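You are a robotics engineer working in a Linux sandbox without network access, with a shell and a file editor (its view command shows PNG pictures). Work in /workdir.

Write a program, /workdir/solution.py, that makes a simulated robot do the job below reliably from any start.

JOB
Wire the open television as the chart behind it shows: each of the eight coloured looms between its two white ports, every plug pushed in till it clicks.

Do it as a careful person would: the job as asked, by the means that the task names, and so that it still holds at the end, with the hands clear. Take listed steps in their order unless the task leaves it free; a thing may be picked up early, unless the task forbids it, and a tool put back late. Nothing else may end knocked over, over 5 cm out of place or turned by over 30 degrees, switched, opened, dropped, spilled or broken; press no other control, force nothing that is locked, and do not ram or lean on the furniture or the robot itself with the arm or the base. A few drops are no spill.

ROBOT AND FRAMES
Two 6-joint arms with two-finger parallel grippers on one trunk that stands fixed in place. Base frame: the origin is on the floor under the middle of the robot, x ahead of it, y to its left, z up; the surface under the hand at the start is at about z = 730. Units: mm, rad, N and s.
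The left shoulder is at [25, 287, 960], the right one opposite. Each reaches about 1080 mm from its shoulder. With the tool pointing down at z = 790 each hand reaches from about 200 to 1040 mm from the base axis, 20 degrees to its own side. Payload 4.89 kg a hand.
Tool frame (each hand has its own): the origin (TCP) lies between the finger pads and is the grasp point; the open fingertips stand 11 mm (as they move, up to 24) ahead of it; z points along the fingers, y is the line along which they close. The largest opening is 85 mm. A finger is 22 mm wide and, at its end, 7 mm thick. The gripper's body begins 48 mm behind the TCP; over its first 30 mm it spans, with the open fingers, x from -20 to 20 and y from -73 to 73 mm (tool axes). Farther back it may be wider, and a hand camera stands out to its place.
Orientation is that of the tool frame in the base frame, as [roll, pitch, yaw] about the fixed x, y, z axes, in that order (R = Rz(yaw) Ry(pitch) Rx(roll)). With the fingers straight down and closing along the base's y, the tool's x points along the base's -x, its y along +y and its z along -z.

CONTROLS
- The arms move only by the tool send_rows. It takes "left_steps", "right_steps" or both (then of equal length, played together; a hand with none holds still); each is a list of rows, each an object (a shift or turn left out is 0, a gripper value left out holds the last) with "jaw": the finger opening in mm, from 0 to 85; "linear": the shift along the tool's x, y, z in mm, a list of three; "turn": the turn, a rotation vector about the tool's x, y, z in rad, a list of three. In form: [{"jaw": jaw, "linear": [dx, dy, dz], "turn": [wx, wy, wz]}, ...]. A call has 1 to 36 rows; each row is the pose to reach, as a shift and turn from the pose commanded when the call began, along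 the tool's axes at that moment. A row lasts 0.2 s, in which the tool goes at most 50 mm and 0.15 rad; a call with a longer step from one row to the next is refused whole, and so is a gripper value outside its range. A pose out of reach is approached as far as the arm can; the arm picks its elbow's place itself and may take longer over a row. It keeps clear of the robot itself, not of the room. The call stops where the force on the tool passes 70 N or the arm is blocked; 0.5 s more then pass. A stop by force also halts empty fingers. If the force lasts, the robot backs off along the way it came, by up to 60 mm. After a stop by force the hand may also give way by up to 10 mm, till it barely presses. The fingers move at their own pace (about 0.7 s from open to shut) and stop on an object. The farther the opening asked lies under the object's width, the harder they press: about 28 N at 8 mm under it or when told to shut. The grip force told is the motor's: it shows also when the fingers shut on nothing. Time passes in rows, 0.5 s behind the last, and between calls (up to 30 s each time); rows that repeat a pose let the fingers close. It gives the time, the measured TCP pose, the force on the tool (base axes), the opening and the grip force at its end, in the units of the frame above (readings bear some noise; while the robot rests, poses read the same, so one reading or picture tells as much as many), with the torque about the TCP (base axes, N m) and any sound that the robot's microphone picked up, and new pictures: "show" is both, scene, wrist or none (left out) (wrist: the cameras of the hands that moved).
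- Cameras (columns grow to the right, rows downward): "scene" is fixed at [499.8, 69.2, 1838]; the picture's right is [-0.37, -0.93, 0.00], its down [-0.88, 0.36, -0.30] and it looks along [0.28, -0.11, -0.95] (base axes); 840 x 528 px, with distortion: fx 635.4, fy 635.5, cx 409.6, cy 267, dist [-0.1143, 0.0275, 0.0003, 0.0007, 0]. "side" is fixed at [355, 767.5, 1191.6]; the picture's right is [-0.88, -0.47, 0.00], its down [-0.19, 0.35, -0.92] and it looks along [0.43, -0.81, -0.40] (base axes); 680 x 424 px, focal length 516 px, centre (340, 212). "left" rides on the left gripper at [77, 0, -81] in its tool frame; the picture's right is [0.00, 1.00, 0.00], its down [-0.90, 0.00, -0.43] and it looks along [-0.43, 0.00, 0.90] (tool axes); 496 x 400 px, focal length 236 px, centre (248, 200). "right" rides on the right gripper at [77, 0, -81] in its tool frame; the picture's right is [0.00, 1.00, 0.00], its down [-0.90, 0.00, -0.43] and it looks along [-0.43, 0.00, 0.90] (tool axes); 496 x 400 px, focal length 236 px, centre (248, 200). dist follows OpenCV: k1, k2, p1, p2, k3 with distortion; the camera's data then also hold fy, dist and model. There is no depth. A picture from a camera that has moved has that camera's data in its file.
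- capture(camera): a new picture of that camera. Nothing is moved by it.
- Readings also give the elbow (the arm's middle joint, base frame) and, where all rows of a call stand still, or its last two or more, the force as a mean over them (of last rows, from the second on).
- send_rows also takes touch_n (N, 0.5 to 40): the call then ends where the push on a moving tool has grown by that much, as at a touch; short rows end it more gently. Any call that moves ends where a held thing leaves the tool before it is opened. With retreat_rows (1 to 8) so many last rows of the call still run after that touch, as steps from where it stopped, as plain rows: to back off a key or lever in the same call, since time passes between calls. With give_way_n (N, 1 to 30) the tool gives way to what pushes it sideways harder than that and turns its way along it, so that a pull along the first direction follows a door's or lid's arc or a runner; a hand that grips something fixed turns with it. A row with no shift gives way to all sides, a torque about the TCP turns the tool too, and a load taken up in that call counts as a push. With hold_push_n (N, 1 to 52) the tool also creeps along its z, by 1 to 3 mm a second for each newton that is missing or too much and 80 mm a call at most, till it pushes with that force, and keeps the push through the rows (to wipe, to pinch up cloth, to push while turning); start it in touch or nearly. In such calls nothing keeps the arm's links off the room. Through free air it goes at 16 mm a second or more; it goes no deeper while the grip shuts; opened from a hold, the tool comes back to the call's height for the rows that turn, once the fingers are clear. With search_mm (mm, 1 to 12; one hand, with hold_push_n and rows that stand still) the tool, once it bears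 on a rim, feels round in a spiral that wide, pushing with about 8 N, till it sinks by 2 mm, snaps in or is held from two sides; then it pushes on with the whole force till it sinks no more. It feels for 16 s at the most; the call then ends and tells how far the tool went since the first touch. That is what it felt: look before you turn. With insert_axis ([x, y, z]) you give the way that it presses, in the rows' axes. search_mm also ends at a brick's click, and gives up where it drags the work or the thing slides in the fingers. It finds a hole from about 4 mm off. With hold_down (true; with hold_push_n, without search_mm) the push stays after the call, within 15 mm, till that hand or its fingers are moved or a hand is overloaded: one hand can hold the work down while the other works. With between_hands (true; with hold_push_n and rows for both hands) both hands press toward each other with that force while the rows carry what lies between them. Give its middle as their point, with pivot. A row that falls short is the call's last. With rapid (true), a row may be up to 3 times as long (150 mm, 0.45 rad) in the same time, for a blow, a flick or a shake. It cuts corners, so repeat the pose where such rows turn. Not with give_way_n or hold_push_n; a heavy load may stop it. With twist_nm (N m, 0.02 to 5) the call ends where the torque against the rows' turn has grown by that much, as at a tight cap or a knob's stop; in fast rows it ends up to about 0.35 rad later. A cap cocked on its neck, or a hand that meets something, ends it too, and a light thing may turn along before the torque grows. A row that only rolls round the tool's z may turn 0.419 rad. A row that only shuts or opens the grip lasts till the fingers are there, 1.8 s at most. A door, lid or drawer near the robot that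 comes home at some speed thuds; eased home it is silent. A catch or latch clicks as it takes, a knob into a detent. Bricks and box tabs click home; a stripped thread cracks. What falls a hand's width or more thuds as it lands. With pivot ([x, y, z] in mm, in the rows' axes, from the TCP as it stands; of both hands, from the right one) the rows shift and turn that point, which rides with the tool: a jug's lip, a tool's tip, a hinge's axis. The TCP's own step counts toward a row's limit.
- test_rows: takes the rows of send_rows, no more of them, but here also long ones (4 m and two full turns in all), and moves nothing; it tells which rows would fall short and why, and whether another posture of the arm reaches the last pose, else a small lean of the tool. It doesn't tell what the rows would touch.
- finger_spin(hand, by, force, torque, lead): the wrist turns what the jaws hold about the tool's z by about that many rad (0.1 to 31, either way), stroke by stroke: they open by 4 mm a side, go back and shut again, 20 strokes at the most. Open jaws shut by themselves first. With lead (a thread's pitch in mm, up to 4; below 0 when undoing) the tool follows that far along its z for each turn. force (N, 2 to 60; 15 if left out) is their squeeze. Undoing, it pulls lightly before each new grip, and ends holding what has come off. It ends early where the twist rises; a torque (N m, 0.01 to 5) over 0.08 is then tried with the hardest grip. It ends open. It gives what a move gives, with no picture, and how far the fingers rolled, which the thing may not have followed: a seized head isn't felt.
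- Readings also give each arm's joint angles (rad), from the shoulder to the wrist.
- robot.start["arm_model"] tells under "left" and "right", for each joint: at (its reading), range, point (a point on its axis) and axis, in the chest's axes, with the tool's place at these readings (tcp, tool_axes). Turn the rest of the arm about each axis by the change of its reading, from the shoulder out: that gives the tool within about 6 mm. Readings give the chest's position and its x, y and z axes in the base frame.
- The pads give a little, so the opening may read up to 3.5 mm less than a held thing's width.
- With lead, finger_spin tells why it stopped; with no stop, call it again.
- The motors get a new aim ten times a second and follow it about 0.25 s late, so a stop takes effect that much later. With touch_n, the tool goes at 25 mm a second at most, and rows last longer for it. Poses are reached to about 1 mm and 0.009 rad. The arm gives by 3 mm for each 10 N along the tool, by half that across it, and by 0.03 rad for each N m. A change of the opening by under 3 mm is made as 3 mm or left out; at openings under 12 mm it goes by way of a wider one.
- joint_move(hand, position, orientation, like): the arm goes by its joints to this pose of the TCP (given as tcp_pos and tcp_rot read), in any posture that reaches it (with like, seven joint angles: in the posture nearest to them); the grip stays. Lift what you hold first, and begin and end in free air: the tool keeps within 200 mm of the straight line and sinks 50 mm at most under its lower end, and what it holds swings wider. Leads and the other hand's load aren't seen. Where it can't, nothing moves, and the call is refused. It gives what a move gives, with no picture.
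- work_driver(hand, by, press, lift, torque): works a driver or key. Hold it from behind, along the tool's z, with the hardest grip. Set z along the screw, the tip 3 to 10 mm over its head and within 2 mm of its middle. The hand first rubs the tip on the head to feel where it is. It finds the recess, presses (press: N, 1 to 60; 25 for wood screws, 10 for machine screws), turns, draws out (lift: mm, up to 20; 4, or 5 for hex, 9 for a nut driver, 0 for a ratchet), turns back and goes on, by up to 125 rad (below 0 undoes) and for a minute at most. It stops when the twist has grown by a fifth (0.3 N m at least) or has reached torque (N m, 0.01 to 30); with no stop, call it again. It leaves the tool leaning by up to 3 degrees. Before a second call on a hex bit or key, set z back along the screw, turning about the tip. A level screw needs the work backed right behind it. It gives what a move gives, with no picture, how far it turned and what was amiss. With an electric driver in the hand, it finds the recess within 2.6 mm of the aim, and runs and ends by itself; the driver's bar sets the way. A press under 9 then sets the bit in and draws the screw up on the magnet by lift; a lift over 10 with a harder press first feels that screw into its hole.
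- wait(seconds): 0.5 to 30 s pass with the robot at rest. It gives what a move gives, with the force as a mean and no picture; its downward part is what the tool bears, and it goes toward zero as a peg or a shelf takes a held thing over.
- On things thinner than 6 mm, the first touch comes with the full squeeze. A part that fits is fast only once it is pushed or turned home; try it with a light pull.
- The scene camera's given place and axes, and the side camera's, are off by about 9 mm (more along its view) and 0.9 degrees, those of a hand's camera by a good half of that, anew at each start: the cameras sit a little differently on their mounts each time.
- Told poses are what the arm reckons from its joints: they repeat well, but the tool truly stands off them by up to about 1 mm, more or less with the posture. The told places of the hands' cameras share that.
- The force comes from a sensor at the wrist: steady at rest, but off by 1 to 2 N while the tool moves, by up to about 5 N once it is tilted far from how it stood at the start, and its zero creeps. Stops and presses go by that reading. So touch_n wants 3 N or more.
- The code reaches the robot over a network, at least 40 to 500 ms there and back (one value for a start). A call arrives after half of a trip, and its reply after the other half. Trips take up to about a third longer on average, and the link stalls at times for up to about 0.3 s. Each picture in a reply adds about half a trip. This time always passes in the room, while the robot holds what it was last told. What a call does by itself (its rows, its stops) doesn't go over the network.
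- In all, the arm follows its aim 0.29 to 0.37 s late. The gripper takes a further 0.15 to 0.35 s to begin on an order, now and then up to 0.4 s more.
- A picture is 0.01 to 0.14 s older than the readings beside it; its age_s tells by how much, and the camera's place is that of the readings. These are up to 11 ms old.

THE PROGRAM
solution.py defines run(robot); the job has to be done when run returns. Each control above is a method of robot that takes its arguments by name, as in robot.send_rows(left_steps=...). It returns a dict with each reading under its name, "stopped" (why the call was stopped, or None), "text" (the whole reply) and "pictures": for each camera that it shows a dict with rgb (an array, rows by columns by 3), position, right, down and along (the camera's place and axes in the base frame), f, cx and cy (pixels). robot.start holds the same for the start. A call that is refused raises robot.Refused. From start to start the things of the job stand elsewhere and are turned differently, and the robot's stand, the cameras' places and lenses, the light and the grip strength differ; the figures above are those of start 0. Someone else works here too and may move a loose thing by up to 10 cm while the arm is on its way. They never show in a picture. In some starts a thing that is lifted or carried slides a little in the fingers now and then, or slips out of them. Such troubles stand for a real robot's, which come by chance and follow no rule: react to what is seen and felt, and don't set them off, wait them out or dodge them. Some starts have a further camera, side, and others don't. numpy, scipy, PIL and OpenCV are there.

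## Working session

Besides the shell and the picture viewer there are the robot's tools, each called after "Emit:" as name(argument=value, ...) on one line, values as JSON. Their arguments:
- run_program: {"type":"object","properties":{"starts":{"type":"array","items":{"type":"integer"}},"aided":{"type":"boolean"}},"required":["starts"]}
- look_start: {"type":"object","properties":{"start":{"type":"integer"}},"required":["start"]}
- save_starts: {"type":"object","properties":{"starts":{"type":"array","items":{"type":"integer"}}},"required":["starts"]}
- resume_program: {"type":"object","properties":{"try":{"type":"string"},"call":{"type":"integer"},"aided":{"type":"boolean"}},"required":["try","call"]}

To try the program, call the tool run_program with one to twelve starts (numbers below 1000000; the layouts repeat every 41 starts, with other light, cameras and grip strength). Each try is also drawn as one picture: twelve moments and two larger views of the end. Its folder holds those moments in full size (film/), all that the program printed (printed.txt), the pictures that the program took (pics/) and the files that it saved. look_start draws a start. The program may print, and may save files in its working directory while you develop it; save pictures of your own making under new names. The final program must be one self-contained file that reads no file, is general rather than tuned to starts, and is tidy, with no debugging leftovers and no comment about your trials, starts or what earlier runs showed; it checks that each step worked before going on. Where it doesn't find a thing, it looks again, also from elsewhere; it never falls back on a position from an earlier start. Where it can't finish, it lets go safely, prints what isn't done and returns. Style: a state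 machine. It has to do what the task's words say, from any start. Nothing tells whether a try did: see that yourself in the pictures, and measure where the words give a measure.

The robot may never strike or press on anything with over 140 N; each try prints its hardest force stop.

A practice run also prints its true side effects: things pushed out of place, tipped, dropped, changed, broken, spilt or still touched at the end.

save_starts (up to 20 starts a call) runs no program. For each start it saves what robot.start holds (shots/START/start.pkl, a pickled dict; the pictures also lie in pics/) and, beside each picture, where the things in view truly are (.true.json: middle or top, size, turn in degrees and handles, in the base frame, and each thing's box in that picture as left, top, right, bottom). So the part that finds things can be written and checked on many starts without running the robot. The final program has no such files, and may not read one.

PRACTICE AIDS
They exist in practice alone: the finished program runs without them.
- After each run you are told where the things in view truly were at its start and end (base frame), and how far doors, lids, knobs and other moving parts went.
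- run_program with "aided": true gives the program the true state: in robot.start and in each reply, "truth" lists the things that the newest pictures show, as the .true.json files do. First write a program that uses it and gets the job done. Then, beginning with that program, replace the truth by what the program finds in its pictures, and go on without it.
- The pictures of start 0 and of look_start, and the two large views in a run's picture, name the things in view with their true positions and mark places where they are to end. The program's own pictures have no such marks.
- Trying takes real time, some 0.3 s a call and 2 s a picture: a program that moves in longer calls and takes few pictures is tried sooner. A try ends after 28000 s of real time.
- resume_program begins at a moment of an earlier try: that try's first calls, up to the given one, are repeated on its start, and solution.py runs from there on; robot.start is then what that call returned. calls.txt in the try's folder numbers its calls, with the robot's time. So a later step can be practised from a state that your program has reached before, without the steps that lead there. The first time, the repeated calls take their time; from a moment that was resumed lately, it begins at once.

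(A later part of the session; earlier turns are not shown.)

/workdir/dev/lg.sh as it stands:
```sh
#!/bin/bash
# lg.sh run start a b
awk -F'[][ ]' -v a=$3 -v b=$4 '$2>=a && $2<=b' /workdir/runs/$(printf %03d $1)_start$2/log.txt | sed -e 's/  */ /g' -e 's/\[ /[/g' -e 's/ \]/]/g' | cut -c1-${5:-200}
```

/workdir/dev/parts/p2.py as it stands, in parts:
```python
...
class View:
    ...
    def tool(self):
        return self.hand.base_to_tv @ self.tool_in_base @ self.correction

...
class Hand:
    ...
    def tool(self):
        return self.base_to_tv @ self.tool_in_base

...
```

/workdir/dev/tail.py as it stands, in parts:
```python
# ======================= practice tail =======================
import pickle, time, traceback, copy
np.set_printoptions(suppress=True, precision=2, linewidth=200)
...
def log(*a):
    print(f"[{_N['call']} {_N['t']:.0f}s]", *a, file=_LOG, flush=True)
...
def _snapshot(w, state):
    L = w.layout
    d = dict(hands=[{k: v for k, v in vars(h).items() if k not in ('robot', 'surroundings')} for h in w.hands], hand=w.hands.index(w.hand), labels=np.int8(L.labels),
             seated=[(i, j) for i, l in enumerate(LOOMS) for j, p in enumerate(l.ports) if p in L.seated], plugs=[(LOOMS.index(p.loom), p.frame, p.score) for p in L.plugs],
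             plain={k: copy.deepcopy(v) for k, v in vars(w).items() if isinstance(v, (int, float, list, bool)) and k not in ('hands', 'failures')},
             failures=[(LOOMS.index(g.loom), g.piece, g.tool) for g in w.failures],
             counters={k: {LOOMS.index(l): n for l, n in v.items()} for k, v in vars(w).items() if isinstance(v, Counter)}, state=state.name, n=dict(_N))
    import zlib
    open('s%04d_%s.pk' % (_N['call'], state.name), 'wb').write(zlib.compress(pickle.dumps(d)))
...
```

Emit:
run_program(starts=[12,25,31,35,38,16,17,18,19,20,21,22], aided=true)

```text
start 12: the program ran to its end; ended at 914 s after 369 calls; force stops 0; side effects: red loom b is still touched; picture: runs/016_start12/film.png
truly, at the start (base frame, mm): red loom middle [913.0, 119.0, 732.0]; red plug middle [825.0, 86.0, 735.0], turned 110.0 degrees; red plug middle [1001.0, 152.0, 735.0], turned -70.0 degrees; orange loom middle [835.0, -571.0, 732.0]; orange plug middle [742.0, -555.0, 735.0], turned 81.0 degrees; orange plug middle [928.0, -586.0, 735.0], turned -99.0 degrees; pink loom middle [800.0, 164.0, 733.0]; pink plug middle [709.0, 139.0, 735.0], turned 105.0 degrees; pink plug middle [891.0, 189.0, 735.0], turned -75.0 degrees; brown loom middle [911.0, 239.0, 733.0]; brown plug middle [839.0, 196.0, 738.0], turned 121.0 degrees; brown plug middle [982.0, 284.0, 735.0], turned -57.0 degrees; blue loom middle [887.0, -452.0, 732.0]; blue plug middle [796.0, -430.0, 735.0], turned 77.0 degrees; blue plug middle [979.0, -473.0, 735.0], turned -103.0 degrees; green loom middle [833.0, 200.0, 732.0]
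truly, at the end (base frame, mm): red loom middle [952.0, -157.0, 767.0]; red plug middle [941.0, -234.0, 773.0], turned 180.0 degrees; red plug middle [941.0, -89.0, 774.0], turned 0.0 degrees; orange loom middle [835.0, -571.0, 732.0]; orange plug middle [742.0, -555.0, 735.0], turned 81.0 degrees; orange plug middle [928.0, -586.0, 735.0], turned -99.0 degrees; pink loom middle [825.0, -134.0, 766.0]; pink plug middle [859.0, -86.0, 774.0], turned 1.0 degrees; pink plug middle [743.0, -125.0, 773.0], turned 89.0 degrees; brown loom middle [791.0, 8.0, 768.0]; brown plug middle [837.0, -15.0, 773.0], turned -89.0 degrees; brown plug middle [743.0, 22.0, 773.0], turned 91.0 degrees; blue loom middle [887.0, -452.0, 732.0]; blue plug middle [796.0, -430.0, 735.0], turned 77.0 degrees; blue plug middle [979.0, -473.0, 735.0], turned -103.0 degrees; green loom middle [796.0, -165.0, 768.0]
lower((0,))
    ~~~~~~~~~~^^^^^^
  File "solution.py", line 2162, in lower
    places = planner.resting_places(grip, start, (0, 25, 50, 80))[:40]
             ~~~~~~~~~~~~~~~~~~~~~~^^^^^^^^^^^^^^^^^^^^^^^^^^^^^^
  File "solution.py", line 1710, in resting_places
    return self.looking_ahead(places, end) if self.anchor is not None else places
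           ~~~~~~~~~~~~~~~~~~^^^^^^^^^^^^^
  File "solution.py", line 1718, in looking_ahead
    cost += self.prospect(*np.round(plug[:2, 3]), round(yaw_of(plug), 1))
            ~~~~~~~~~~~~~^^^^^^^^^^^^^^^^^^^^^^^^^^^^^^^^^^^^^^^^^^^^^^^^
  File "solution.py", line 1660, in prospect
    planner = Planner(self.layout.supposing(plug), self.loom, self.hands)
                      ~~~~~~~~~~~~~~~~~~~~~^^^^^^
  File "solution.py", line 1162, in supposing
    other = copy(self)
TypeError: 'module' object is not callable. Did you mean: 'copy.copy(...)'?

seated 11 sim 914s real 1114s cpu 59s 58:INSERT>ALIGN(brown) 91:INSERT>ALIGN(brown) 297:INSPECT>SURVEY(red) 310:shift(red) 367:INSERT>ALIGN(red) 369:ALIGN>PUT_DOWN(red)

start 25: the program ran to its end; ended at 1337 s after 522 calls; force stops 0; side effects: none; picture: runs/016_start25/film.png
truly, at the start (base frame, mm): red loom middle [870.0, 205.0, 732.0]; red plug middle [776.0, 197.0, 735.0], turned 95.0 degrees; red plug middle [963.0, 213.0, 735.0], turned -85.0 degrees; orange loom middle [760.0, -466.0, 732.0]; orange plug middle [669.0, -445.0, 735.0], turned 77.0 degrees; orange plug middle [852.0, -486.0, 735.0], turned -103.0 degrees; pink loom middle [887.0, 292.0, 732.0]; pink plug middle [793.0, 292.0, 735.0], turned 90.0 degrees; pink plug middle [981.0, 291.0, 735.0], turned -90.0 degrees; brown loom middle [819.0, 398.0, 732.0]; brown plug middle [744.0, 437.0, 735.0], turned 63.0 degrees; brown plug middle [894.0, 359.0, 735.0], turned -117.0 degrees; blue loom middle [843.0, -354.0, 732.0]; blue plug middle [749.0, -363.0, 735.0], turned 93.0 degrees; blue plug middle [937.0, -342.0, 735.0], turned -83.0 degrees; green loom middle [792.0, 254.0, 732.0]
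truly, at the end (base frame, mm): red loom middle [905.0, -54.0, 766.0]; red plug middle [891.0, 14.0, 773.0], turned 1.0 degrees; red plug middle [891.0, -134.0, 774.0], turned 180.0 degrees; orange loom middle [865.0, -54.0, 767.0]; orange plug middle [853.0, -134.0, 773.0], turned 180.0 degrees; orange plug middle [849.0, 14.0, 774.0], turned 0.0 degrees; pink loom middle [775.0, -31.0, 768.0]; pink plug middle [693.0, -25.0, 774.0], turned 89.0 degrees; pink plug middle [809.0, 14.0, 774.0], turned 1.0 degrees; brown loom middle [745.0, 123.0, 768.0]; brown plug middle [787.0, 85.0, 773.0], turned -91.0 degrees; brown plug middle [693.0, 122.0, 774.0], turned 90.0 degrees; blue loom middle [767.0, -85.0, 767.0]; blue plug middle [815.0, -134.0, 773.0], turned 180.0 degrees; blue plug middle [693.0, -102.0, 774.0], turned 91.0 degrees; green loom middle [742.0, -68.0, 765.0]
seated 16 sim 1337s real 1519s cpu 91s 85:PLAN>SURVEY(green) 92:PLAN>SURVEY(green) 129:INSPECT>SURVEY(purple) 143:shift(purple) 171:INSERT>ALIGN(purple) 314:INSERT>ALIGN(pink) 372:INSERT>ALIGN(red) 452:INSERT>ALIGN(orange)

start 31: the program ran to its end; ended at 901 s after 392 calls; force stops 0; side effects: none; picture: runs/016_start31/film.png
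truly, at the start (base frame, mm): red loom middle [904.0, 300.0, 733.0]; red plug middle [866.0, 387.0, 735.0], turned 19.0 degrees; red plug middle [952.0, 219.0, 735.0], turned -147.0 degrees; orange loom middle [913.0, -422.0, 732.0]; orange plug middle [820.0, -414.0, 735.0], turned 85.0 degrees; orange plug middle [1007.0, -430.0, 735.0], turned -95.0 degrees; pink loom middle [810.0, 227.0, 734.0]; pink plug middle [733.0, 282.0, 735.0], turned 52.0 degrees; pink plug middle [889.0, 176.0, 735.0], turned -121.0 degrees; brown loom middle [840.0, 335.0, 732.0]; brown plug middle [765.0, 297.0, 735.0], turned 117.0 degrees; brown plug middle [916.0, 374.0, 735.0], turned -63.0 degrees; blue loom middle [949.0, -343.0, 732.0]; blue plug middle [862.0, -307.0, 735.0], turned 71.0 degrees; blue plug middle [1033.0, -385.0, 735.0], turned -120.0 degrees; green loom middle [794.0, 238.0, 732.0]
truly, at the end (base frame, mm): red loom middle [890.0, -61.0, 770.0]; red plug middle [810.0, -14.0, 770.0], turned 71.0 degrees; red plug middle [941.0, -134.0, 774.0], turned -180.0 degrees; orange loom middle [913.0, -422.0, 732.0]; orange plug middle [820.0, -414.0, 735.0], turned 85.0 degrees; orange plug middle [1007.0, -430.0, 735.0], turned -95.0 degrees; pink loom middle [823.0, -32.0, 766.0]; pink plug middle [859.0, 14.0, 774.0], turned -1.0 degrees; pink plug middle [743.0, -25.0, 773.0], turned 90.0 degrees; brown loom middle [791.0, 81.0, 772.0]; brown plug middle [837.0, 85.0, 774.0], turned -90.0 degrees; brown plug middle [743.0, 122.0, 773.0], turned 89.0 degrees; blue loom middle [949.0, -343.0, 732.0]; blue plug middle [862.0, -307.0, 735.0], turned 71.0 degrees; blue plug middle [1033.0, -385.0, 735.0], turned -120.0 degrees; green loom middle [790.0,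 -69.0, 767.0]
^^
  File "solution.py", line 1682, in shifts
    for extra, goal in self.resting_places(grip, grip.piece, (35, 60, 90, 120))[:12]:
                       ~~~~~~~~~~~~~~~~~~~^^^^^^^^^^^^^^^^^^^^^^^^^^^^^^^^^^^^^
  File "solution.py", line 1710, in resting_places
    return self.looking_ahead(places, end) if self.anchor is not None else places
           ~~~~~~~~~~~~~~~~~~^^^^^^^^^^^^^
  File "solution.py", line 1718, in looking_ahead
    cost += self.prospect(*np.round(plug[:2, 3]), round(yaw_of(plug), 1))
            ~~~~~~~~~~~~~^^^^^^^^^^^^^^^^^^^^^^^^^^^^^^^^^^^^^^^^^^^^^^^^
  File "solution.py", line 1660, in prospect
    planner = Planner(self.layout.supposing(plug), self.loom, self.hands)
                      ~~~~~~~~~~~~~~~~~~~~~^^^^^^
  File "solution.py", line 1162, in supposing
    other = copy(self)
TypeError: 'module' object is not callable. Did you mean: 'copy.copy(...)'?

seated 11 sim 901s real 1151s cpu 61s 58:INSERT>ALIGN(pink) 93:INSERT>ALIGN(pink) 194:INSERT>ALIGN(purple) 215:shift(red) 293:INSERT>ALIGN(yellow) 337:CARRY>RELEASE(red) 365:ALIGN>PUT_DOWN(red)

start 35: the program ran to its end; ended at 1078 s after 458 calls; force stops 0; side effects: none; picture: runs/016_start35/film.png
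truly, at the start (base frame, mm): red loom middle [851.0, 209.0, 733.0]; red plug middle [761.0, 181.0, 738.0], turned 107.0 degrees; red plug middle [941.0, 237.0, 735.0], turned -72.0 degrees; orange loom middle [898.0, -448.0, 732.0]; orange plug middle [804.0, -452.0, 735.0], turned 92.0 degrees; orange plug middle [992.0, -444.0, 735.0], turned -88.0 degrees; pink loom middle [891.0, 311.0, 732.0]; pink plug middle [797.0, 319.0, 735.0], turned 85.0 degrees; pink plug middle [985.0, 304.0, 735.0], turned -95.0 degrees; brown loom middle [744.0, 371.0, 732.0]; brown plug middle [666.0, 338.0, 735.0], turned 113.0 degrees; brown plug middle [822.0, 404.0, 735.0], turned -67.0 degrees; blue loom middle [803.0, -360.0, 732.0]; blue plug middle [709.0, -363.0, 735.0], turned 87.0 degrees; blue plug middle [897.0, -373.0, 735.0], turned -93.0 degrees; green loom middle [811.0, 172.0, 732.0]
truly, at the end (base frame, mm): red loom middle [905.0, -53.0, 767.0]; red plug middle [891.0, -134.0, 774.0], turned 180.0 degrees; red plug middle [891.0, 14.0, 773.0], turned 1.0 degrees; orange loom middle [864.0, -54.0, 766.0]; orange plug middle [853.0, -134.0, 773.0], turned 180.0 degrees; orange plug middle [849.0, 14.0, 773.0], turned 0.0 degrees; pink loom middle [775.0, -32.0, 767.0]; pink plug middle [693.0, -25.0, 773.0], turned 89.0 degrees; pink plug middle [809.0, 13.0, 773.0], turned 1.0 degrees; brown loom middle [745.0, 123.0, 767.0]; brown plug middle [787.0, 85.0, 773.0], turned -90.0 degrees; brown plug middle [693.0, 122.0, 774.0], turned 90.0 degrees; blue loom middle [774.0, -89.0, 767.0]; blue plug middle [693.0, -102.0, 773.0], turned 90.0 degrees; blue plug middle [815.0, -134.0, 774.0], turned -179.0 degrees; green loom middle [742.0, -67.0, 766.0]
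seated 16 sim 1078s real 1352s cpu 77s 94:shift(green) 287:INSERT>ALIGN(yellow) 365:INSERT>ALIGN(orange)

start 38: the program ran to its end; ended at 862 s after 354 calls; force stops 0; side effects: none; picture: runs/016_start38/film.png
truly, at the start (base frame, mm): red loom middle [780.0, 184.0, 732.0]; red plug middle [686.0, 181.0, 735.0], turned 91.0 degrees; red plug middle [874.0, 186.0, 735.0], turned -89.0 degrees; orange loom middle [877.0, -493.0, 732.0]; orange plug middle [792.0, -451.0, 735.0], turned 64.0 degrees; orange plug middle [962.0, -533.0, 735.0], turned -116.0 degrees; pink loom middle [791.0, 354.0, 732.0]; pink plug middle [710.0, 305.0, 735.0], turned 121.0 degrees; pink plug middle [872.0, 402.0, 735.0], turned -59.0 degrees; brown loom middle [904.0, 402.0, 734.0]; brown plug middle [821.0, 381.0, 735.0], turned 109.0 degrees; brown plug middle [981.0, 436.0, 735.0], turned -71.0 degrees; blue loom middle [857.0, -341.0, 732.0]; blue plug middle [763.0, -330.0, 735.0], turned 83.0 degrees; blue plug middle [950.0, -352.0, 735.0], turned -97.0 degrees; green loom middle [906.0, 241.0, 732.0]
truly, at the end (base frame, mm): red loom middle [891.0, -62.0, 770.0]; red plug middle [941.0, -134.0, 773.0], turned -180.0 degrees; red plug middle [811.0, -13.0, 766.0], turned 64.0 degrees; orange loom middle [877.0, -493.0, 732.0]; orange plug middle [792.0, -451.0, 735.0], turned 64.0 degrees; orange plug middle [962.0, -533.0, 735.0], turned -116.0 degrees; pink loom middle [824.0, -31.0, 766.0]; pink plug middle [743.0, -25.0, 773.0], turned 90.0 degrees; pink plug middle [859.0, 14.0, 773.0], turned 0.0 degrees; brown loom middle [779.0, 103.0, 769.0]; brown plug middle [743.0, 122.0, 774.0], turned 90.0 degrees; brown plug middle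 [837.0, 85.0, 774.0], turned -91.0 degrees; blue loom middle [857.0, -341.0, 732.0]; blue plug middle [763.0, -330.0, 735.0], turned 83.0 degrees; blue plug middle [950.0, -352.0, 735.0], turned -97.0 degrees; green loom middle [787.0, -69.0, 766.0]
^^
  File "solution.py", line 1682, in shifts
    for extra, goal in self.resting_places(grip, grip.piece, (35, 60, 90, 120))[:12]:
                       ~~~~~~~~~~~~~~~~~~~^^^^^^^^^^^^^^^^^^^^^^^^^^^^^^^^^^^^^
  File "solution.py", line 1710, in resting_places
    return self.looking_ahead(places, end) if self.anchor is not None else places
           ~~~~~~~~~~~~~~~~~~^^^^^^^^^^^^^
  File "solution.py", line 1718, in looking_ahead
    cost += self.prospect(*np.round(plug[:2, 3]), round(yaw_of(plug), 1))
            ~~~~~~~~~~~~~^^^^^^^^^^^^^^^^^^^^^^^^^^^^^^^^^^^^^^^^^^^^^^^^
  File "solution.py", line 1660, in prospect
    planner = Planner(self.layout.supposing(plug), self.loom, self.hands)
                      ~~~~~~~~~~~~~~~~~~~~~^^^^^^
  File "solution.py", line 1162, in supposing
    other = copy(self)
TypeError: 'module' object is not callable. Did you mean: 'copy.copy(...)'?

seated 11 sim 862s real 1018s cpu 57s 85:INSERT>ALIGN(green) 102:CARRY>RELEASE(purple) 313:shift(red)

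start 16: the program ran to its end; ended at 896 s after 372 calls; force stops 0; side effects: none; picture: runs/016_start16/film.png
truly, at the start (base frame, mm): red loom middle [895.0, 192.0, 732.0]; red plug middle [803.0, 211.0, 735.0], turned 79.0 degrees; red plug middle [988.0, 173.0, 735.0], turned -101.0 degrees; orange loom middle [788.0, -340.0, 733.0]; orange plug middle [698.0, -369.0, 735.0], turned 109.0 degrees; orange plug middle [877.0, -310.0, 735.0], turned -71.0 degrees; pink loom middle [757.0, 259.0, 734.0]; pink plug middle [671.0, 219.0, 735.0], turned 113.0 degrees; pink plug middle [841.0, 301.0, 735.0], turned -63.0 degrees; brown loom middle [761.0, 382.0, 732.0]; brown plug middle [681.0, 408.0, 735.0], turned 72.0 degrees; brown plug middle [842.0, 356.0, 735.0], turned -108.0 degrees; blue loom middle [907.0, -342.0, 734.0]; blue plug middle [816.0, -366.0, 735.0], turned 106.0 degrees; blue plug middle [998.0, -319.0, 735.0], turned -75.0 degrees; green loom middle [806.0, 274.0, 732.0]
truly, at the end (base frame, mm): red loom middle [895.0, 192.0, 732.0]; red plug middle [803.0, 211.0, 735.0], turned 79.0 degrees; red plug middle [988.0, 173.0, 735.0], turned -101.0 degrees; orange loom middle [862.0, -55.0, 767.0]; orange plug middle [853.0, -134.0, 774.0], turned 180.0 degrees; orange plug middle [849.0, 14.0, 773.0], turned -1.0 degrees; pink loom middle [774.0, -32.0, 766.0]; pink plug middle [809.0, 14.0, 774.0], turned 1.0 degrees; pink plug middle [693.0, -25.0, 773.0], turned 90.0 degrees; brown loom middle [755.0, 84.0, 764.0]; brown plug middle [693.0, 122.0, 773.0], turned 90.0 degrees; brown plug middle [786.0, 8.0, 765.0], turned -170.0 degrees; blue loom middle [767.0, -85.0, 767.0]; blue plug middle [815.0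, -134.0, 774.0], turned 180.0 degrees; blue plug middle [693.0, -102.0, 773.0], turned 90.0 degrees; green loom middle [741.0, -68.0, 767.0]
^^
  File "solution.py", line 1682, in shifts
    for extra, goal in self.resting_places(grip, grip.piece, (35, 60, 90, 120))[:12]:
                       ~~~~~~~~~~~~~~~~~~~^^^^^^^^^^^^^^^^^^^^^^^^^^^^^^^^^^^^^
  File "solution.py", line 1710, in resting_places
    return self.looking_ahead(places, end) if self.anchor is not None else places
           ~~~~~~~~~~~~~~~~~~^^^^^^^^^^^^^
  File "solution.py", line 1718, in looking_ahead
    cost += self.prospect(*np.round(plug[:2, 3]), round(yaw_of(plug), 1))
            ~~~~~~~~~~~~~^^^^^^^^^^^^^^^^^^^^^^^^^^^^^^^^^^^^^^^^^^^^^^^^
  File "solution.py", line 1660, in prospect
    planner = Planner(self.layout.supposing(plug), self.loom, self.hands)
                      ~~~~~~~~~~~~~~~~~~~~~^^^^^^
  File "solution.py", line 1162, in supposing
    other = copy(self)
TypeError: 'module' object is not callable. Did you mean: 'copy.copy(...)'?

seated 13 sim 896s real 1126s cpu 55s 197:INSERT>ALIGN(orange) 230:INSERT>ALIGN(orange) 352:INSERT>ALIGN(brown) 364:PLAN>SURVEY(brown)

start 17: the program ran to its end; ended at 1116 s after 445 calls; force stops 0; side effects: none; picture: runs/016_start17/film.png
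truly, at the start (base frame, mm): red loom middle [739.0, 215.0, 732.0]; red plug middle [645.0, 212.0, 735.0], turned 92.0 degrees; red plug middle [833.0, 217.0, 735.0], turned -88.0 degrees; orange loom middle [829.0, -384.0, 734.0]; orange plug middle [747.0, -430.0, 735.0], turned 120.0 degrees; orange plug middle [912.0, -339.0, 735.0], turned -62.0 degrees; pink loom middle [913.0, 340.0, 732.0]; pink plug middle [819.0, 333.0, 735.0], turned 94.0 degrees; pink plug middle [1007.0, 346.0, 735.0], turned -86.0 degrees; brown loom middle [910.0, 398.0, 732.0]; brown plug middle [828.0, 376.0, 735.0], turned 104.0 degrees; brown plug middle [992.0, 418.0, 735.0], turned -76.0 degrees; blue loom middle [891.0, -353.0, 732.0]; blue plug middle [810.0, -305.0, 735.0], turned 59.0 degrees; blue plug middle [972.0, -401.0, 735.0], turned -121.0 degrees; green loom middle [884.0, 253.0, 732.0]
truly, at the end (base frame, mm): red loom middle [904.0, -54.0, 767.0]; red plug middle [891.0, -134.0, 773.0], turned -180.0 degrees; red plug middle [891.0, 14.0, 774.0], turned 0.0 degrees; orange loom middle [864.0, -53.0, 767.0]; orange plug middle [849.0, 14.0, 774.0], turned 1.0 degrees; orange plug middle [853.0, -134.0, 773.0], turned 180.0 degrees; pink loom middle [775.0, -31.0, 767.0]; pink plug middle [693.0, -25.0, 773.0], turned 90.0 degrees; pink plug middle [809.0, 14.0, 774.0], turned 0.0 degrees; brown loom middle [745.0, 123.0, 767.0]; brown plug middle [787.0, 85.0, 773.0], turned -90.0 degrees; brown plug middle [693.0, 122.0, 774.0], turned 90.0 degrees; blue loom middle [767.0, -85.0, 767.0]; blue plug middle [693.0, -102.0, 773.0], turned 90.0 degrees; blue plug middle [815.0, -134.0, 773.0], turned 180.0 degrees; green loom middle [738.0, -70.0, 766.0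]
seated 16 sim 1116s real 1370s cpu 76s 126:INSERT>ALIGN(orange) 134:INSERT>ALIGN(orange) 185:INSERT>ALIGN(purple) 286:INSERT>ALIGN(yellow)

start 18: the program ran to its end; ended at 1188 s after 458 calls; force stops 0; side effects: none; picture: runs/016_start18/film.png
truly, at the start (base frame, mm): red loom middle [830.0, 200.0, 732.0]; red plug middle [737.0, 181.0, 735.0], turned 102.0 degrees; red plug middle [922.0, 219.0, 735.0], turned -78.0 degrees; orange loom middle [861.0, -470.0, 732.0]; orange plug middle [769.0, -450.0, 735.0], turned 78.0 degrees; orange plug middle [953.0, -490.0, 735.0], turned -102.0 degrees; pink loom middle [708.0, 291.0, 732.0]; pink plug middle [626.0, 243.0, 735.0], turned 120.0 degrees; pink plug middle [789.0, 338.0, 735.0], turned -60.0 degrees; brown loom middle [770.0, 385.0, 732.0]; brown plug middle [686.0, 390.0, 735.0], turned 87.0 degrees; brown plug middle [854.0, 381.0, 735.0], turned -93.0 degrees; blue loom middle [850.0, -354.0, 733.0]; blue plug middle [758.0, -368.0, 735.0], turned 98.0 degrees; blue plug middle [942.0, -336.0, 735.0], turned -77.0 degrees; green loom middle [856.0, 296.0, 732.0]
truly, at the end (base frame, mm): red loom middle [905.0, -54.0, 767.0]; red plug middle [891.0, -134.0, 773.0], turned 179.0 degrees; red plug middle [891.0, 14.0, 774.0], turned 1.0 degrees; orange loom middle [863.0, -55.0, 766.0]; orange plug middle [853.0, -134.0, 773.0], turned -180.0 degrees; orange plug middle [849.0, 14.0, 773.0], turned 0.0 degrees; pink loom middle [774.0, -31.0, 767.0]; pink plug middle [693.0, -25.0, 774.0], turned 90.0 degrees; pink plug middle [809.0, 14.0, 774.0], turned 0.0 degrees; brown loom middle [744.0, 123.0, 767.0]; brown plug middle [693.0, 122.0, 774.0], turned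 90.0 degrees; brown plug middle [787.0, 85.0, 773.0], turned -90.0 degrees; blue loom middle [764.0, -85.0, 768.0]; blue plug middle [815.0, -134.0, 774.0], turned 180.0 degrees; blue plug middle [693.0, -102.0, 774.0], turned 92.0 degrees; green loom middle [738.0, -69.0, 764.0]
seated 16 sim 1188s real 1449s cpu 73s 111:PLAN>SURVEY(purple) 136:INSERT>ALIGN(purple) 166:INSERT>ALIGN(brown) 178:PLAN>SURVEY(brown) 236:PLAN>SURVEY(yellow)

start 19: the program ran to its end; ended at 1019 s after 422 calls; force stops 0; side effects: none; picture: runs/016_start19/film.png
truly, at the start (base frame, mm): red loom middle [727.0, 198.0, 732.0]; red plug middle [633.0, 193.0, 735.0], turned 93.0 degrees; red plug middle [821.0, 203.0, 735.0], turned -87.0 degrees; orange loom middle [883.0, -429.0, 732.0]; orange plug middle [796.0, -466.0, 735.0], turned 113.0 degrees; orange plug middle [969.0, -393.0, 735.0], turned -67.0 degrees; pink loom middle [863.0, 276.0, 732.0]; pink plug middle [774.0, 305.0, 735.0], turned 72.0 degrees; pink plug middle [952.0, 246.0, 735.0], turned -108.0 degrees; brown loom middle [729.0, 326.0, 733.0]; brown plug middle [659.0, 279.0, 735.0], turned 124.0 degrees; brown plug middle [799.0, 373.0, 735.0], turned -56.0 degrees; blue loom middle [787.0, -361.0, 732.0]; blue plug middle [694.0, -348.0, 735.0], turned 82.0 degrees; blue plug middle [880.0, -374.0, 735.0], turned -98.0 degrees; green loom middle [745.0, 289.0, 733.0]
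truly, at the end (base frame, mm): red loom middle [904.0, -54.0, 766.0]; red plug middle [891.0, -134.0, 773.0], turned 180.0 degrees; red plug middle [891.0, 14.0, 774.0], turned 0.0 degrees; orange loom middle [865.0, -54.0, 767.0]; orange plug middle [853.0, -134.0, 774.0], turned 180.0 degrees; orange plug middle [849.0, 14.0, 773.0], turned 0.0 degrees; pink loom middle [775.0, -32.0, 768.0]; pink plug middle [693.0, -25.0, 773.0], turned 88.0 degrees; pink plug middle [809.0, 14.0, 774.0], turned 1.0 degrees; brown loom middle [741.0, 108.0, 767.0]; brown plug middle [787.0, 85.0, 773.0], turned -90.0 degrees; brown plug middle [693.0, 122.0, 773.0], turned 90.0 degrees; blue loom middle [767.0, -85.0, 767.0]; blue plug middle [693.0, -102.0, 773.0], turned 90.0 degrees; blue plug middle [815.0, -134.0, 774.0], turned 180.0 degrees; green loom middle [742.0, -67.0, 765.0]
seated 16 sim 1019s real 1205s cpu 63s 282:INSERT>ALIGN(red)

start 20: the program ran to its end; ended at 1082 s after 446 calls; force stops 0; side effects: none; picture: runs/016_start20/film.png
truly, at the start (base frame, mm): red loom middle [749.0, 204.0, 732.0]; red plug middle [656.0, 189.0, 735.0], turned 99.0 degrees; red plug middle [842.0, 218.0, 735.0], turned -81.0 degrees; orange loom middle [729.0, -457.0, 732.0]; orange plug middle [636.0, -464.0, 735.0], turned 94.0 degrees; orange plug middle [823.0, -449.0, 735.0], turned -86.0 degrees; pink loom middle [743.0, 344.0, 732.0]; pink plug middle [649.0, 340.0, 735.0], turned 92.0 degrees; pink plug middle [837.0, 348.0, 735.0], turned -88.0 degrees; brown loom middle [918.0, 363.0, 732.0]; brown plug middle [836.0, 384.0, 735.0], turned 75.0 degrees; brown plug middle [1000.0, 341.0, 735.0], turned -105.0 degrees; blue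 loom middle [821.0, -328.0, 737.0]; blue plug middle [730.0, -306.0, 735.0], turned 76.0 degrees; blue plug middle [913.0, -350.0, 735.0], turned -104.0 degrees; green loom middle [860.0, 242.0, 732.0]
truly, at the end (base frame, mm): red loom middle [904.0, -54.0, 767.0]; red plug middle [891.0, -134.0, 774.0], turned -180.0 degrees; red plug middle [891.0, 14.0, 773.0], turned 1.0 degrees; orange loom middle [864.0, -53.0, 767.0]; orange plug middle [849.0, 14.0, 773.0], turned 0.0 degrees; orange plug middle [853.0, -134.0, 774.0], turned 180.0 degrees; pink loom middle [775.0, -31.0, 768.0]; pink plug middle [693.0, -25.0, 773.0], turned 89.0 degrees; pink plug middle [809.0, 14.0, 773.0], turned 0.0 degrees; brown loom middle [744.0, 122.0, 767.0]; brown plug middle [693.0, 122.0, 773.0], turned 91.0 degrees; brown plug middle [787.0, 85.0, 774.0], turned -90.0 degrees; blue loom middle [768.0, -85.0, 767.0]; blue plug middle [693.0, -102.0, 773.0], turned 90.0 degrees; blue plug middle [815.0, -134.0, 774.0], turned 180.0 degrees; green loom middle [743.0, -67.0, 766.0]
seated 16 sim 1082s real 1340s cpu 65s 200:INSERT>ALIGN(brown) 230:INSERT>ALIGN(brown) 424:INSERT>ALIGN(orange)

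start 21: the program ran to its end; ended at 1143 s after 443 calls; force stops 0; side effects: none; picture: runs/016_start21/film.png
truly, at the start (base frame, mm): red loom middle [789.0, 207.0, 732.0]; red plug middle [699.0, 180.0, 735.0], turned 106.0 degrees; red plug middle [879.0, 233.0, 735.0], turned -74.0 degrees; orange loom middle [758.0, -470.0, 732.0]; orange plug middle [669.0, -499.0, 735.0], turned 108.0 degrees; orange plug middle [847.0, -440.0, 735.0], turned -72.0 degrees; pink loom middle [857.0, 235.0, 733.0]; pink plug middle [785.0, 175.0, 735.0], turned 127.0 degrees; pink plug middle [935.0, 289.0, 735.0], turned -53.0 degrees; brown loom middle [770.0, 392.0, 732.0]; brown plug middle [685.0, 396.0, 735.0], turned 87.0 degrees; brown plug middle [854.0, 387.0, 735.0], turned -93.0 degrees; blue loom middle [844.0, -347.0, 732.0]; blue plug middle [751.0, -334.0, 735.0], turned 82.0 degrees; blue plug middle [938.0, -360.0, 735.0], turned -98.0 degrees; green loom middle [862.0, 304.0, 732.0]
truly, at the end (base frame, mm): red loom middle [905.0, -54.0, 767.0]; red plug middle [891.0, -134.0, 774.0], turned 180.0 degrees; red plug middle [891.0, 14.0, 773.0], turned 0.0 degrees; orange loom middle [864.0, -54.0, 767.0]; orange plug middle [849.0, 14.0, 773.0], turned 0.0 degrees; orange plug middle [853.0, -134.0, 774.0], turned 180.0 degrees; pink loom middle [775.0, -34.0, 768.0]; pink plug middle [809.0, 14.0, 774.0], turned 0.0 degrees; pink plug middle [693.0, -25.0, 773.0], turned 90.0 degrees; brown loom middle [745.0, 123.0, 767.0]; brown plug middle [693.0, 122.0, 774.0], turned 90.0 degrees; brown plug middle [787.0, 85.0, 773.0], turned -90.0 degrees; blue loom middle [770.0, -113.0, 767.0]; blue plug middle [693.0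, -102.0, 773.0], turned 90.0 degrees; blue plug middle [815.0, -134.0, 773.0], turned 180.0 degrees; green loom middle [740.0, -68.0, 766.0]
seated 16 sim 1142s real 1369s cpu 66s 171:INSERT>ALIGN(purple) 179:INSERT>ALIGN(purple) 345:INSERT>ALIGN(red) 398:INSERT>ALIGN(orange)

start 22: the program ran to its end; ended at 379 s after 145 calls; force stops 0; side effects: none; picture: runs/016_start22/film.png
truly, at the start (base frame, mm): red loom middle [887.0, 237.0, 733.0]; red plug middle [793.0, 242.0, 737.0], turned 87.0 degrees; red plug middle [981.0, 231.0, 735.0], turned -93.0 degrees; orange loom middle [848.0, -390.0, 732.0]; orange plug middle [760.0, -423.0, 735.0], turned 110.0 degrees; orange plug middle [938.0, -359.0, 735.0], turned -73.0 degrees; pink loom middle [868.0, 299.0, 732.0]; pink plug middle [774.0, 305.0, 735.0], turned 87.0 degrees; pink plug middle [962.0, 294.0, 735.0], turned -93.0 degrees; brown loom middle [825.0, 365.0, 732.0]; brown plug middle [741.0, 349.0, 735.0], turned 101.0 degrees; brown plug middle [908.0, 380.0, 735.0], turned -79.0 degrees; blue loom middle [732.0, -386.0, 732.0]; blue plug middle [640.0, -406.0, 735.0], turned 102.0 degrees; blue plug middle [824.0, -366.0, 735.0], turned -78.0 degrees; green loom middle [857.0, 224.0, 732.0]
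truly, at the end (base frame, mm): red loom middle [804.0, -91.0, 764.0]; red plug middle [849.0, -12.0, 766.0], turned -17.0 degrees; red plug middle [735.0, -153.0, 765.0], turned 121.0 degrees; orange loom middle [848.0, -390.0, 732.0]; orange plug middle [760.0, -423.0, 735.0], turned 110.0 degrees; orange plug middle [938.0, -359.0, 735.0], turned -73.0 degrees; pink loom middle [868.0, 299.0, 732.0]; pink plug middle [774.0, 305.0, 735.0], turned 87.0 degrees; pink plug middle [962.0, 294.0, 735.0], turned -93.0 degrees; brown loom middle [825.0, 365.0, 732.0]; brown plug middle [741.0, 349.0, 735.0], turned 101.0 degrees; brown plug middle [908.0, 380.0, 735.0], turned -79.0 degrees; blue loom middle [732.0, -386.0, 732.0]; blue plug middle [640.0, -406.0, 735.0], turned 102.0 degrees; blue plug middle [824.0, -366.0, 735.0], turned -78.0 degrees; green loom middle [740.0, -69.0, 769.0]
^^
  File "solution.py", line 1682, in shifts
    for extra, goal in self.resting_places(grip, grip.piece, (35, 60, 90, 120))[:12]:
                       ~~~~~~~~~~~~~~~~~~~^^^^^^^^^^^^^^^^^^^^^^^^^^^^^^^^^^^^^
  File "solution.py", line 1710, in resting_places
    return self.looking_ahead(places, end) if self.anchor is not None else places
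           ~~~~~~~~~~~~~~~~~~^^^^^^^^^^^^^
  File "solution.py", line 1718, in looking_ahead
    cost += self.prospect(*np.round(plug[:2, 3]), round(yaw_of(plug), 1))
            ~~~~~~~~~~~~~^^^^^^^^^^^^^^^^^^^^^^^^^^^^^^^^^^^^^^^^^^^^^^^^
  File "solution.py", line 1660, in prospect
    planner = Planner(self.layout.supposing(plug), self.loom, self.hands)
                      ~~~~~~~~~~~~~~~~~~~~~^^^^^^
  File "solution.py", line 1162, in supposing
    other = copy(self)
TypeError: 'module' object is not callable. Did you mean: 'copy.copy(...)'?

seated 3 sim 378s real 473s cpu 39s 57:INSERT>ALIGN(red) 58:ALIGN>PUT_DOWN(red)
```

```bash
cd /workdir/dev; sed -i 's/import pickle, time, traceback, copy/import pickle, time, traceback, copy as _copy/; s/copy.deepcopy/_copy.deepcopy/' tail.py; cat > ins2.py <<'E'
import re,glob,sys,numpy as np
from collections import Counter
def inserts(run):
  for d in sorted(glob.glob(f'/workdir/runs/{run:03d}_*')):
    L=[re.sub(r'\s+',' ',l.strip()).replace('[ ','[').replace(' ]',']') for l in open(d+'/log.txt')]; st=''; cur=None; prev=None; n=0; held=[]
    for l in L:
        m=re.match(r'\[(\d+) (\d+)s\] (.*)',l)
        if not m: continue
        c,t,b=m.groups()
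        if re.match(r'[A-Z_]+ \d',b):
            if st=='INSERT': cur['ok']=b.startswith('RELEASE'); yield cur
            st=b.split()[0]
            if st=='GRASP': n=0
            if st=='ALIGN': held=[]
            if st=='INSERT': cur=dict(st=int(d.split('start')[1]),call=int(c),n=n,plan=plan,moves=[],p0=prev,held=held,view=view,reg=reg); n+=1
        if b.startswith('view'): view=int(b.split()[1])
        if b.startswith('register'): reg=np.array(re.search(r'\[(.*?)\]',b).group(1).split(),float)
        if b.startswith('held'):
            x=re.findall(r'\[(.*?)\]',b); held.append((np.array(x[0].split(),float),float(b.split(']')[1].split()[0]),np.array(x[1].split(),float) if len(x)>1 else None,re.search(r'tilt(\S+)',b).group(1) if len(x)>1 else None))
        if b.startswith('plan'):
            w=b.split(); plan=f"{w[1]} {w[2]} "+re.search(r'tool(\[.*?\])',b).group(1)+re.search(r' b(\S+)',b).group(1)+' '+re.search(r'-> (.*?) lay',b).group(1)
        m=re.match(r'([lr]) \d+ (.*?)\[(.*?)\] \[(.*?)\] F \[(.*?)\]',b)
        if m:
            p=np.array(m.group(3).split(),float); F=np.array(m.group(5).split(),float)
            if st=='INSERT': cur['moves'].append((m.group(2),p,F,'snap' in b,b))
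            prev=p
if __name__=='__main__':
    R=list(inserts(int(sys.argv[1])))
    print(Counter((r['n'],'straight' if r['moves'][0][3] else 'search' if r['ok'] else 'fail') for r in R))
    for kind in (True,False):
        A=[]
        for r in R:
            if r['n']==0 and r['moves'][0][3]==kind:
                dp=r['moves'][0][1]-r['p0']; ax=np.abs(dp[:2]).argmax(); F=r['moves'][0][2]; A.append((abs(dp[ax]),dp[1-ax],dp[2],abs(F[ax]),F[1-ax],F[2]))
        print(kind,len(A),np.mean(A,0).round(1),np.std(A,0).round(1),np.histogram(np.array(A)[:,0],range(0,15))[0])
E
python ins2.py 16; ./lg.sh 16 21 163 186 170 | grep -v "view\|ALIGN\|INSERT"
```

```text
Counter({(0, 'search'): 90, (0, 'straight'): 43, (0, 'fail'): 30, (1, 'straight'): 18, (1, 'search'): 8, (1, 'fail'): 2, (2, 'straight'): 2})
True 43 [ 8.8  0.1  0.2  5.1 -0.  -0.3] [0.5 0.5 0.4 5.3 1.3 1. ] [ 0  0  0  0  0  0  0  2 28 12  1  0  0  0]
False 120 [ 4.6 -0.   0.1  1.4 -0.  -0.3] [1.4 0.5 0.4 0.9 0.7 1.1] [ 2  5 10 19 29 34 19  2  0  0  0  0  0  0]
[163 410s] r 24 touch9 [-16.8 -193.9 809.5] [-0.3 0.6 -0.1] F [0.5 0.1 0.3] jaw 13.2 
[164 410s] held 0.5 [-0.28 -0.11 0.05 0.2 -0.87 0.57] 0.53 
[164 410s] held 3 [-2.66 0. 2.84 1.88 0.3 0.44] 0.53 
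[164 410s] register [-0.74 0.31 0.34 0.13 -0.09 -0.02] 37 0.95
[165 413s] r 2 touch6 [-15.6 -193.8 796.9] [-0.8 -0.3 -0.4] F [-0.4 -0.3 -0.1] jaw 13.2 
[166 414s] r 2 [-12.7 -194. 796.9] [-0.3 -0.6 -0.7] F [0.6 0.4 2.] jaw 13.2 
[167 417s] r 15 touch14 [-10.8 -194. 797.2] [-0.4 -1.3 -0.2] F [-2.4 -1.1 2.7] jaw 13.2 the force on the tool changed by as much as was as
[168 418s] r 1 touch30 [-11.4 -193.7 796.6] [-0.7 -0. -0.7] F [1. -2. 2.] jaw 13.2 
[169 425s] r 3 hold_20 searc4 [-10.8 -194.6 797.2] [-0.4 -1.8 0.9] F [-0.7 -1.3 1.1] jaw 13.2 it sank and bears again, or is held from two sides ouch: [0.9, -1.3, 0.5]
[170 426s] r 1 touch30 [-15.9 -193.6 796.4] [-0.4 -0.7 -0.1] F [0.5 -0.5 0.3] jaw 13.2 
[171 428s] r 2 touch20 [-16.6 -194.2 810.6] [-0.5 -0.4 -0.5] F [0.5 -0.7 -0.9] jaw 13.2 
[172 428s] held 0.5 [-0.34 -0.17 -0.11 0.16 -0.28 0.19] 0.48 
[172 428s] held 3 [-1.31 -0.08 1.06 1.14 0.02 0.14] 0.48 
[172 428s] register [-0.55 0.05 0.26 0.06 -0.05 0.05] 39 0.95
[173 430s] r 2 touch6 [-15.6 -193.5 796.5] [-0.8 -1.1 -0.5] F [0.7 0.1 -0.3] jaw 13.2 
[174 432s] r 2 [-12.8 -193.6 797.2] [-0.8 -1.2 -0.5] F [0.5 -0.1 -0.5] jaw 13.2 
[175 435s] r 15 touch18 [-8.2 -193.5 797.3] [-0.9 -0.9 -0.7] F [-2.2 0.1 -0.6] jaw 13.2 the force on the tool changed by as much as was as
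[176 436s] r 2 touch30 [-8.7 -193.6 797.] [-0.9 -0. -0.4] F [13.2 0.4 -6.4] jaw 13.2 
[177 454s] r 3 hold_24 searc4 [-7.7 -193.8 797.5] [-1.3 -1.2 0.9] F [-5.7 -15.6 -4.5] jaw 12.7 ouch: [0.4, -0.2, 0.1]
[178 456s] r 2 touch30 [-14.6 -187.9 799.8] [-0.1 -0.1 0.8] F [0.2 -0.2 0.3] jaw 13.2 
[179 458s] r 2 touch20 [-17.3 -193.9 810.8] [-0.7 -0.8 -0.5] F [1.2 -0.1 -0.1] jaw 13.2 
[180 458s] held 0.5 [-0.26 -0.24 -0.17 0.17 0.5 0.05] 0.53 
[180 458s] held 3 [-0.74 -0.16 0.36 1.31 0.23 -0.02] 0.56 
[180 458s] register [-0.8 0.27 0.36 0.09 -0.11 0.08] 39 0.95
[181 460s] r 2 touch6 [-16. -193.2 797.7] [-0.7 -0.4 -0.8] F [-0. -0.8 0.3] jaw 13.2 
[182 461s] r 2 [-14.2 -194. 797.7] [-0.7 -0.8 -0.5] F [0.1 0.1 0.4] jaw 13.2 
[183 465s] r 15 touch26 [-4.7 -193.5 797.3] [-0.8 -1.2 -0.7] F [-15.8 -2.4 2.3] jaw 13.2 snap 
[183 465s] RELEASE 6 
[184 468s] r 4 [-4.8 -193.6 797.4] [-0.7 -1.2 -0.7] F [-0.8 0.3 -0.2] jaw 18.8 
[185 470s] r 3 [-0.5 -193. 842.4] [-0.7 -0.5 -0.7] F [0.8 0.1 -0.2] jaw 18.8 
[185 470s] SURVEY 6 ['pan', 'pan']
```

```bash
cd /workdir/dev; python - <<'E'
from ins2 import *
R=list(inserts(16))
for st in sorted({r['st'] for r in R}):
    out=[]
    for r in R:
        if r['st']==st:
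            dp=r['moves'][0][1]-r['p0']; out.append(('' if r['n']==0 else '>')+r['plan'][:2]+('*' if r['moves'][0][3] else '%.1f'%np.abs(dp[:2]).max()+('' if r['ok'] else 'X')))
    print(st,' '.join(out).replace(' >','>'))
E
```

```text
12 br1.8X>br* br3.4X>br6.0 pi6.0 pi1.2 gr3.3 gr* pu6.3 pu5.5 ye3.7 ye3.7 re5.7 re5.2X
16 pi4.4 pi5.5 gr* gr3.9 ye2.7 ye6.1 or5.3X>or5.2 or4.5X>or* bl5.7 bl* pu4.7 pu6.7 br5.2X>br*
17 gr4.3 gr* or* or4.9X>or8.3X>or* pu* pu5.6X>pu* br4.9 br4.5 ye* ye5.0X>ye* pi6.2 pi* re5.9 re* bl6.0 bl*
18 gr5.2 gr3.8 pu5.7 pu4.9X>pu* br6.2X>br* br6.3 ye2.0 ye* pi* pi2.4 re* re* or5.5 or2.4 bl* bl5.1
19 br* br6.3 gr* gr6.2 pu* pu* ye* ye* pi4.4 pi5.3 re3.5X>re7.1 re5.7 or5.5 or5.0 bl* bl*
20 gr6.7 gr* bl4.8 bl4.9 pu4.5 pu4.7 br6.1X>br* br3.2X>br* ye3.5 ye* pi3.6 pi3.2 re4.2 re5.0 or* or4.6X>or*
21 gr* gr5.3 bl5.6 bl* pu6.5 pu1.9X>pu4.6X>pu* br* br3.9 ye* ye* pi2.9 pi* re3.8X>re* re3.7 or5.0X>or* or*
22 re2.3X gr6.0 gr6.9 pu2.6
25 gr4.1 gr4.0 pu5.8X>pu* pu* br0.9 br4.9 ye7.2 ye4.5 pi4.8X>pi7.0 pi4.9 re1.9X>re1.5 re6.0 or4.7 or3.4X>or* bl6.9 bl5.1
31 pi1.8X>pi1.8 pi4.6X>pi* gr3.0 gr7.5 pu* pu2.7X>pu* br* br5.7 ye2.5X>ye6.0 ye5.2 re5.9
35 re0.4 re4.2 gr4.9 gr* pu3.8 pu* br5.1 br3.6 ye5.2 ye3.0X>ye6.2 pi6.8 pi5.2 or5.0X>or* or4.8 bl4.9 bl*
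38 gr5.8 gr5.5X>gr* pu* pu5.3 br6.7 br4.1 ye* ye* pi* pi2.4 re4.0
```

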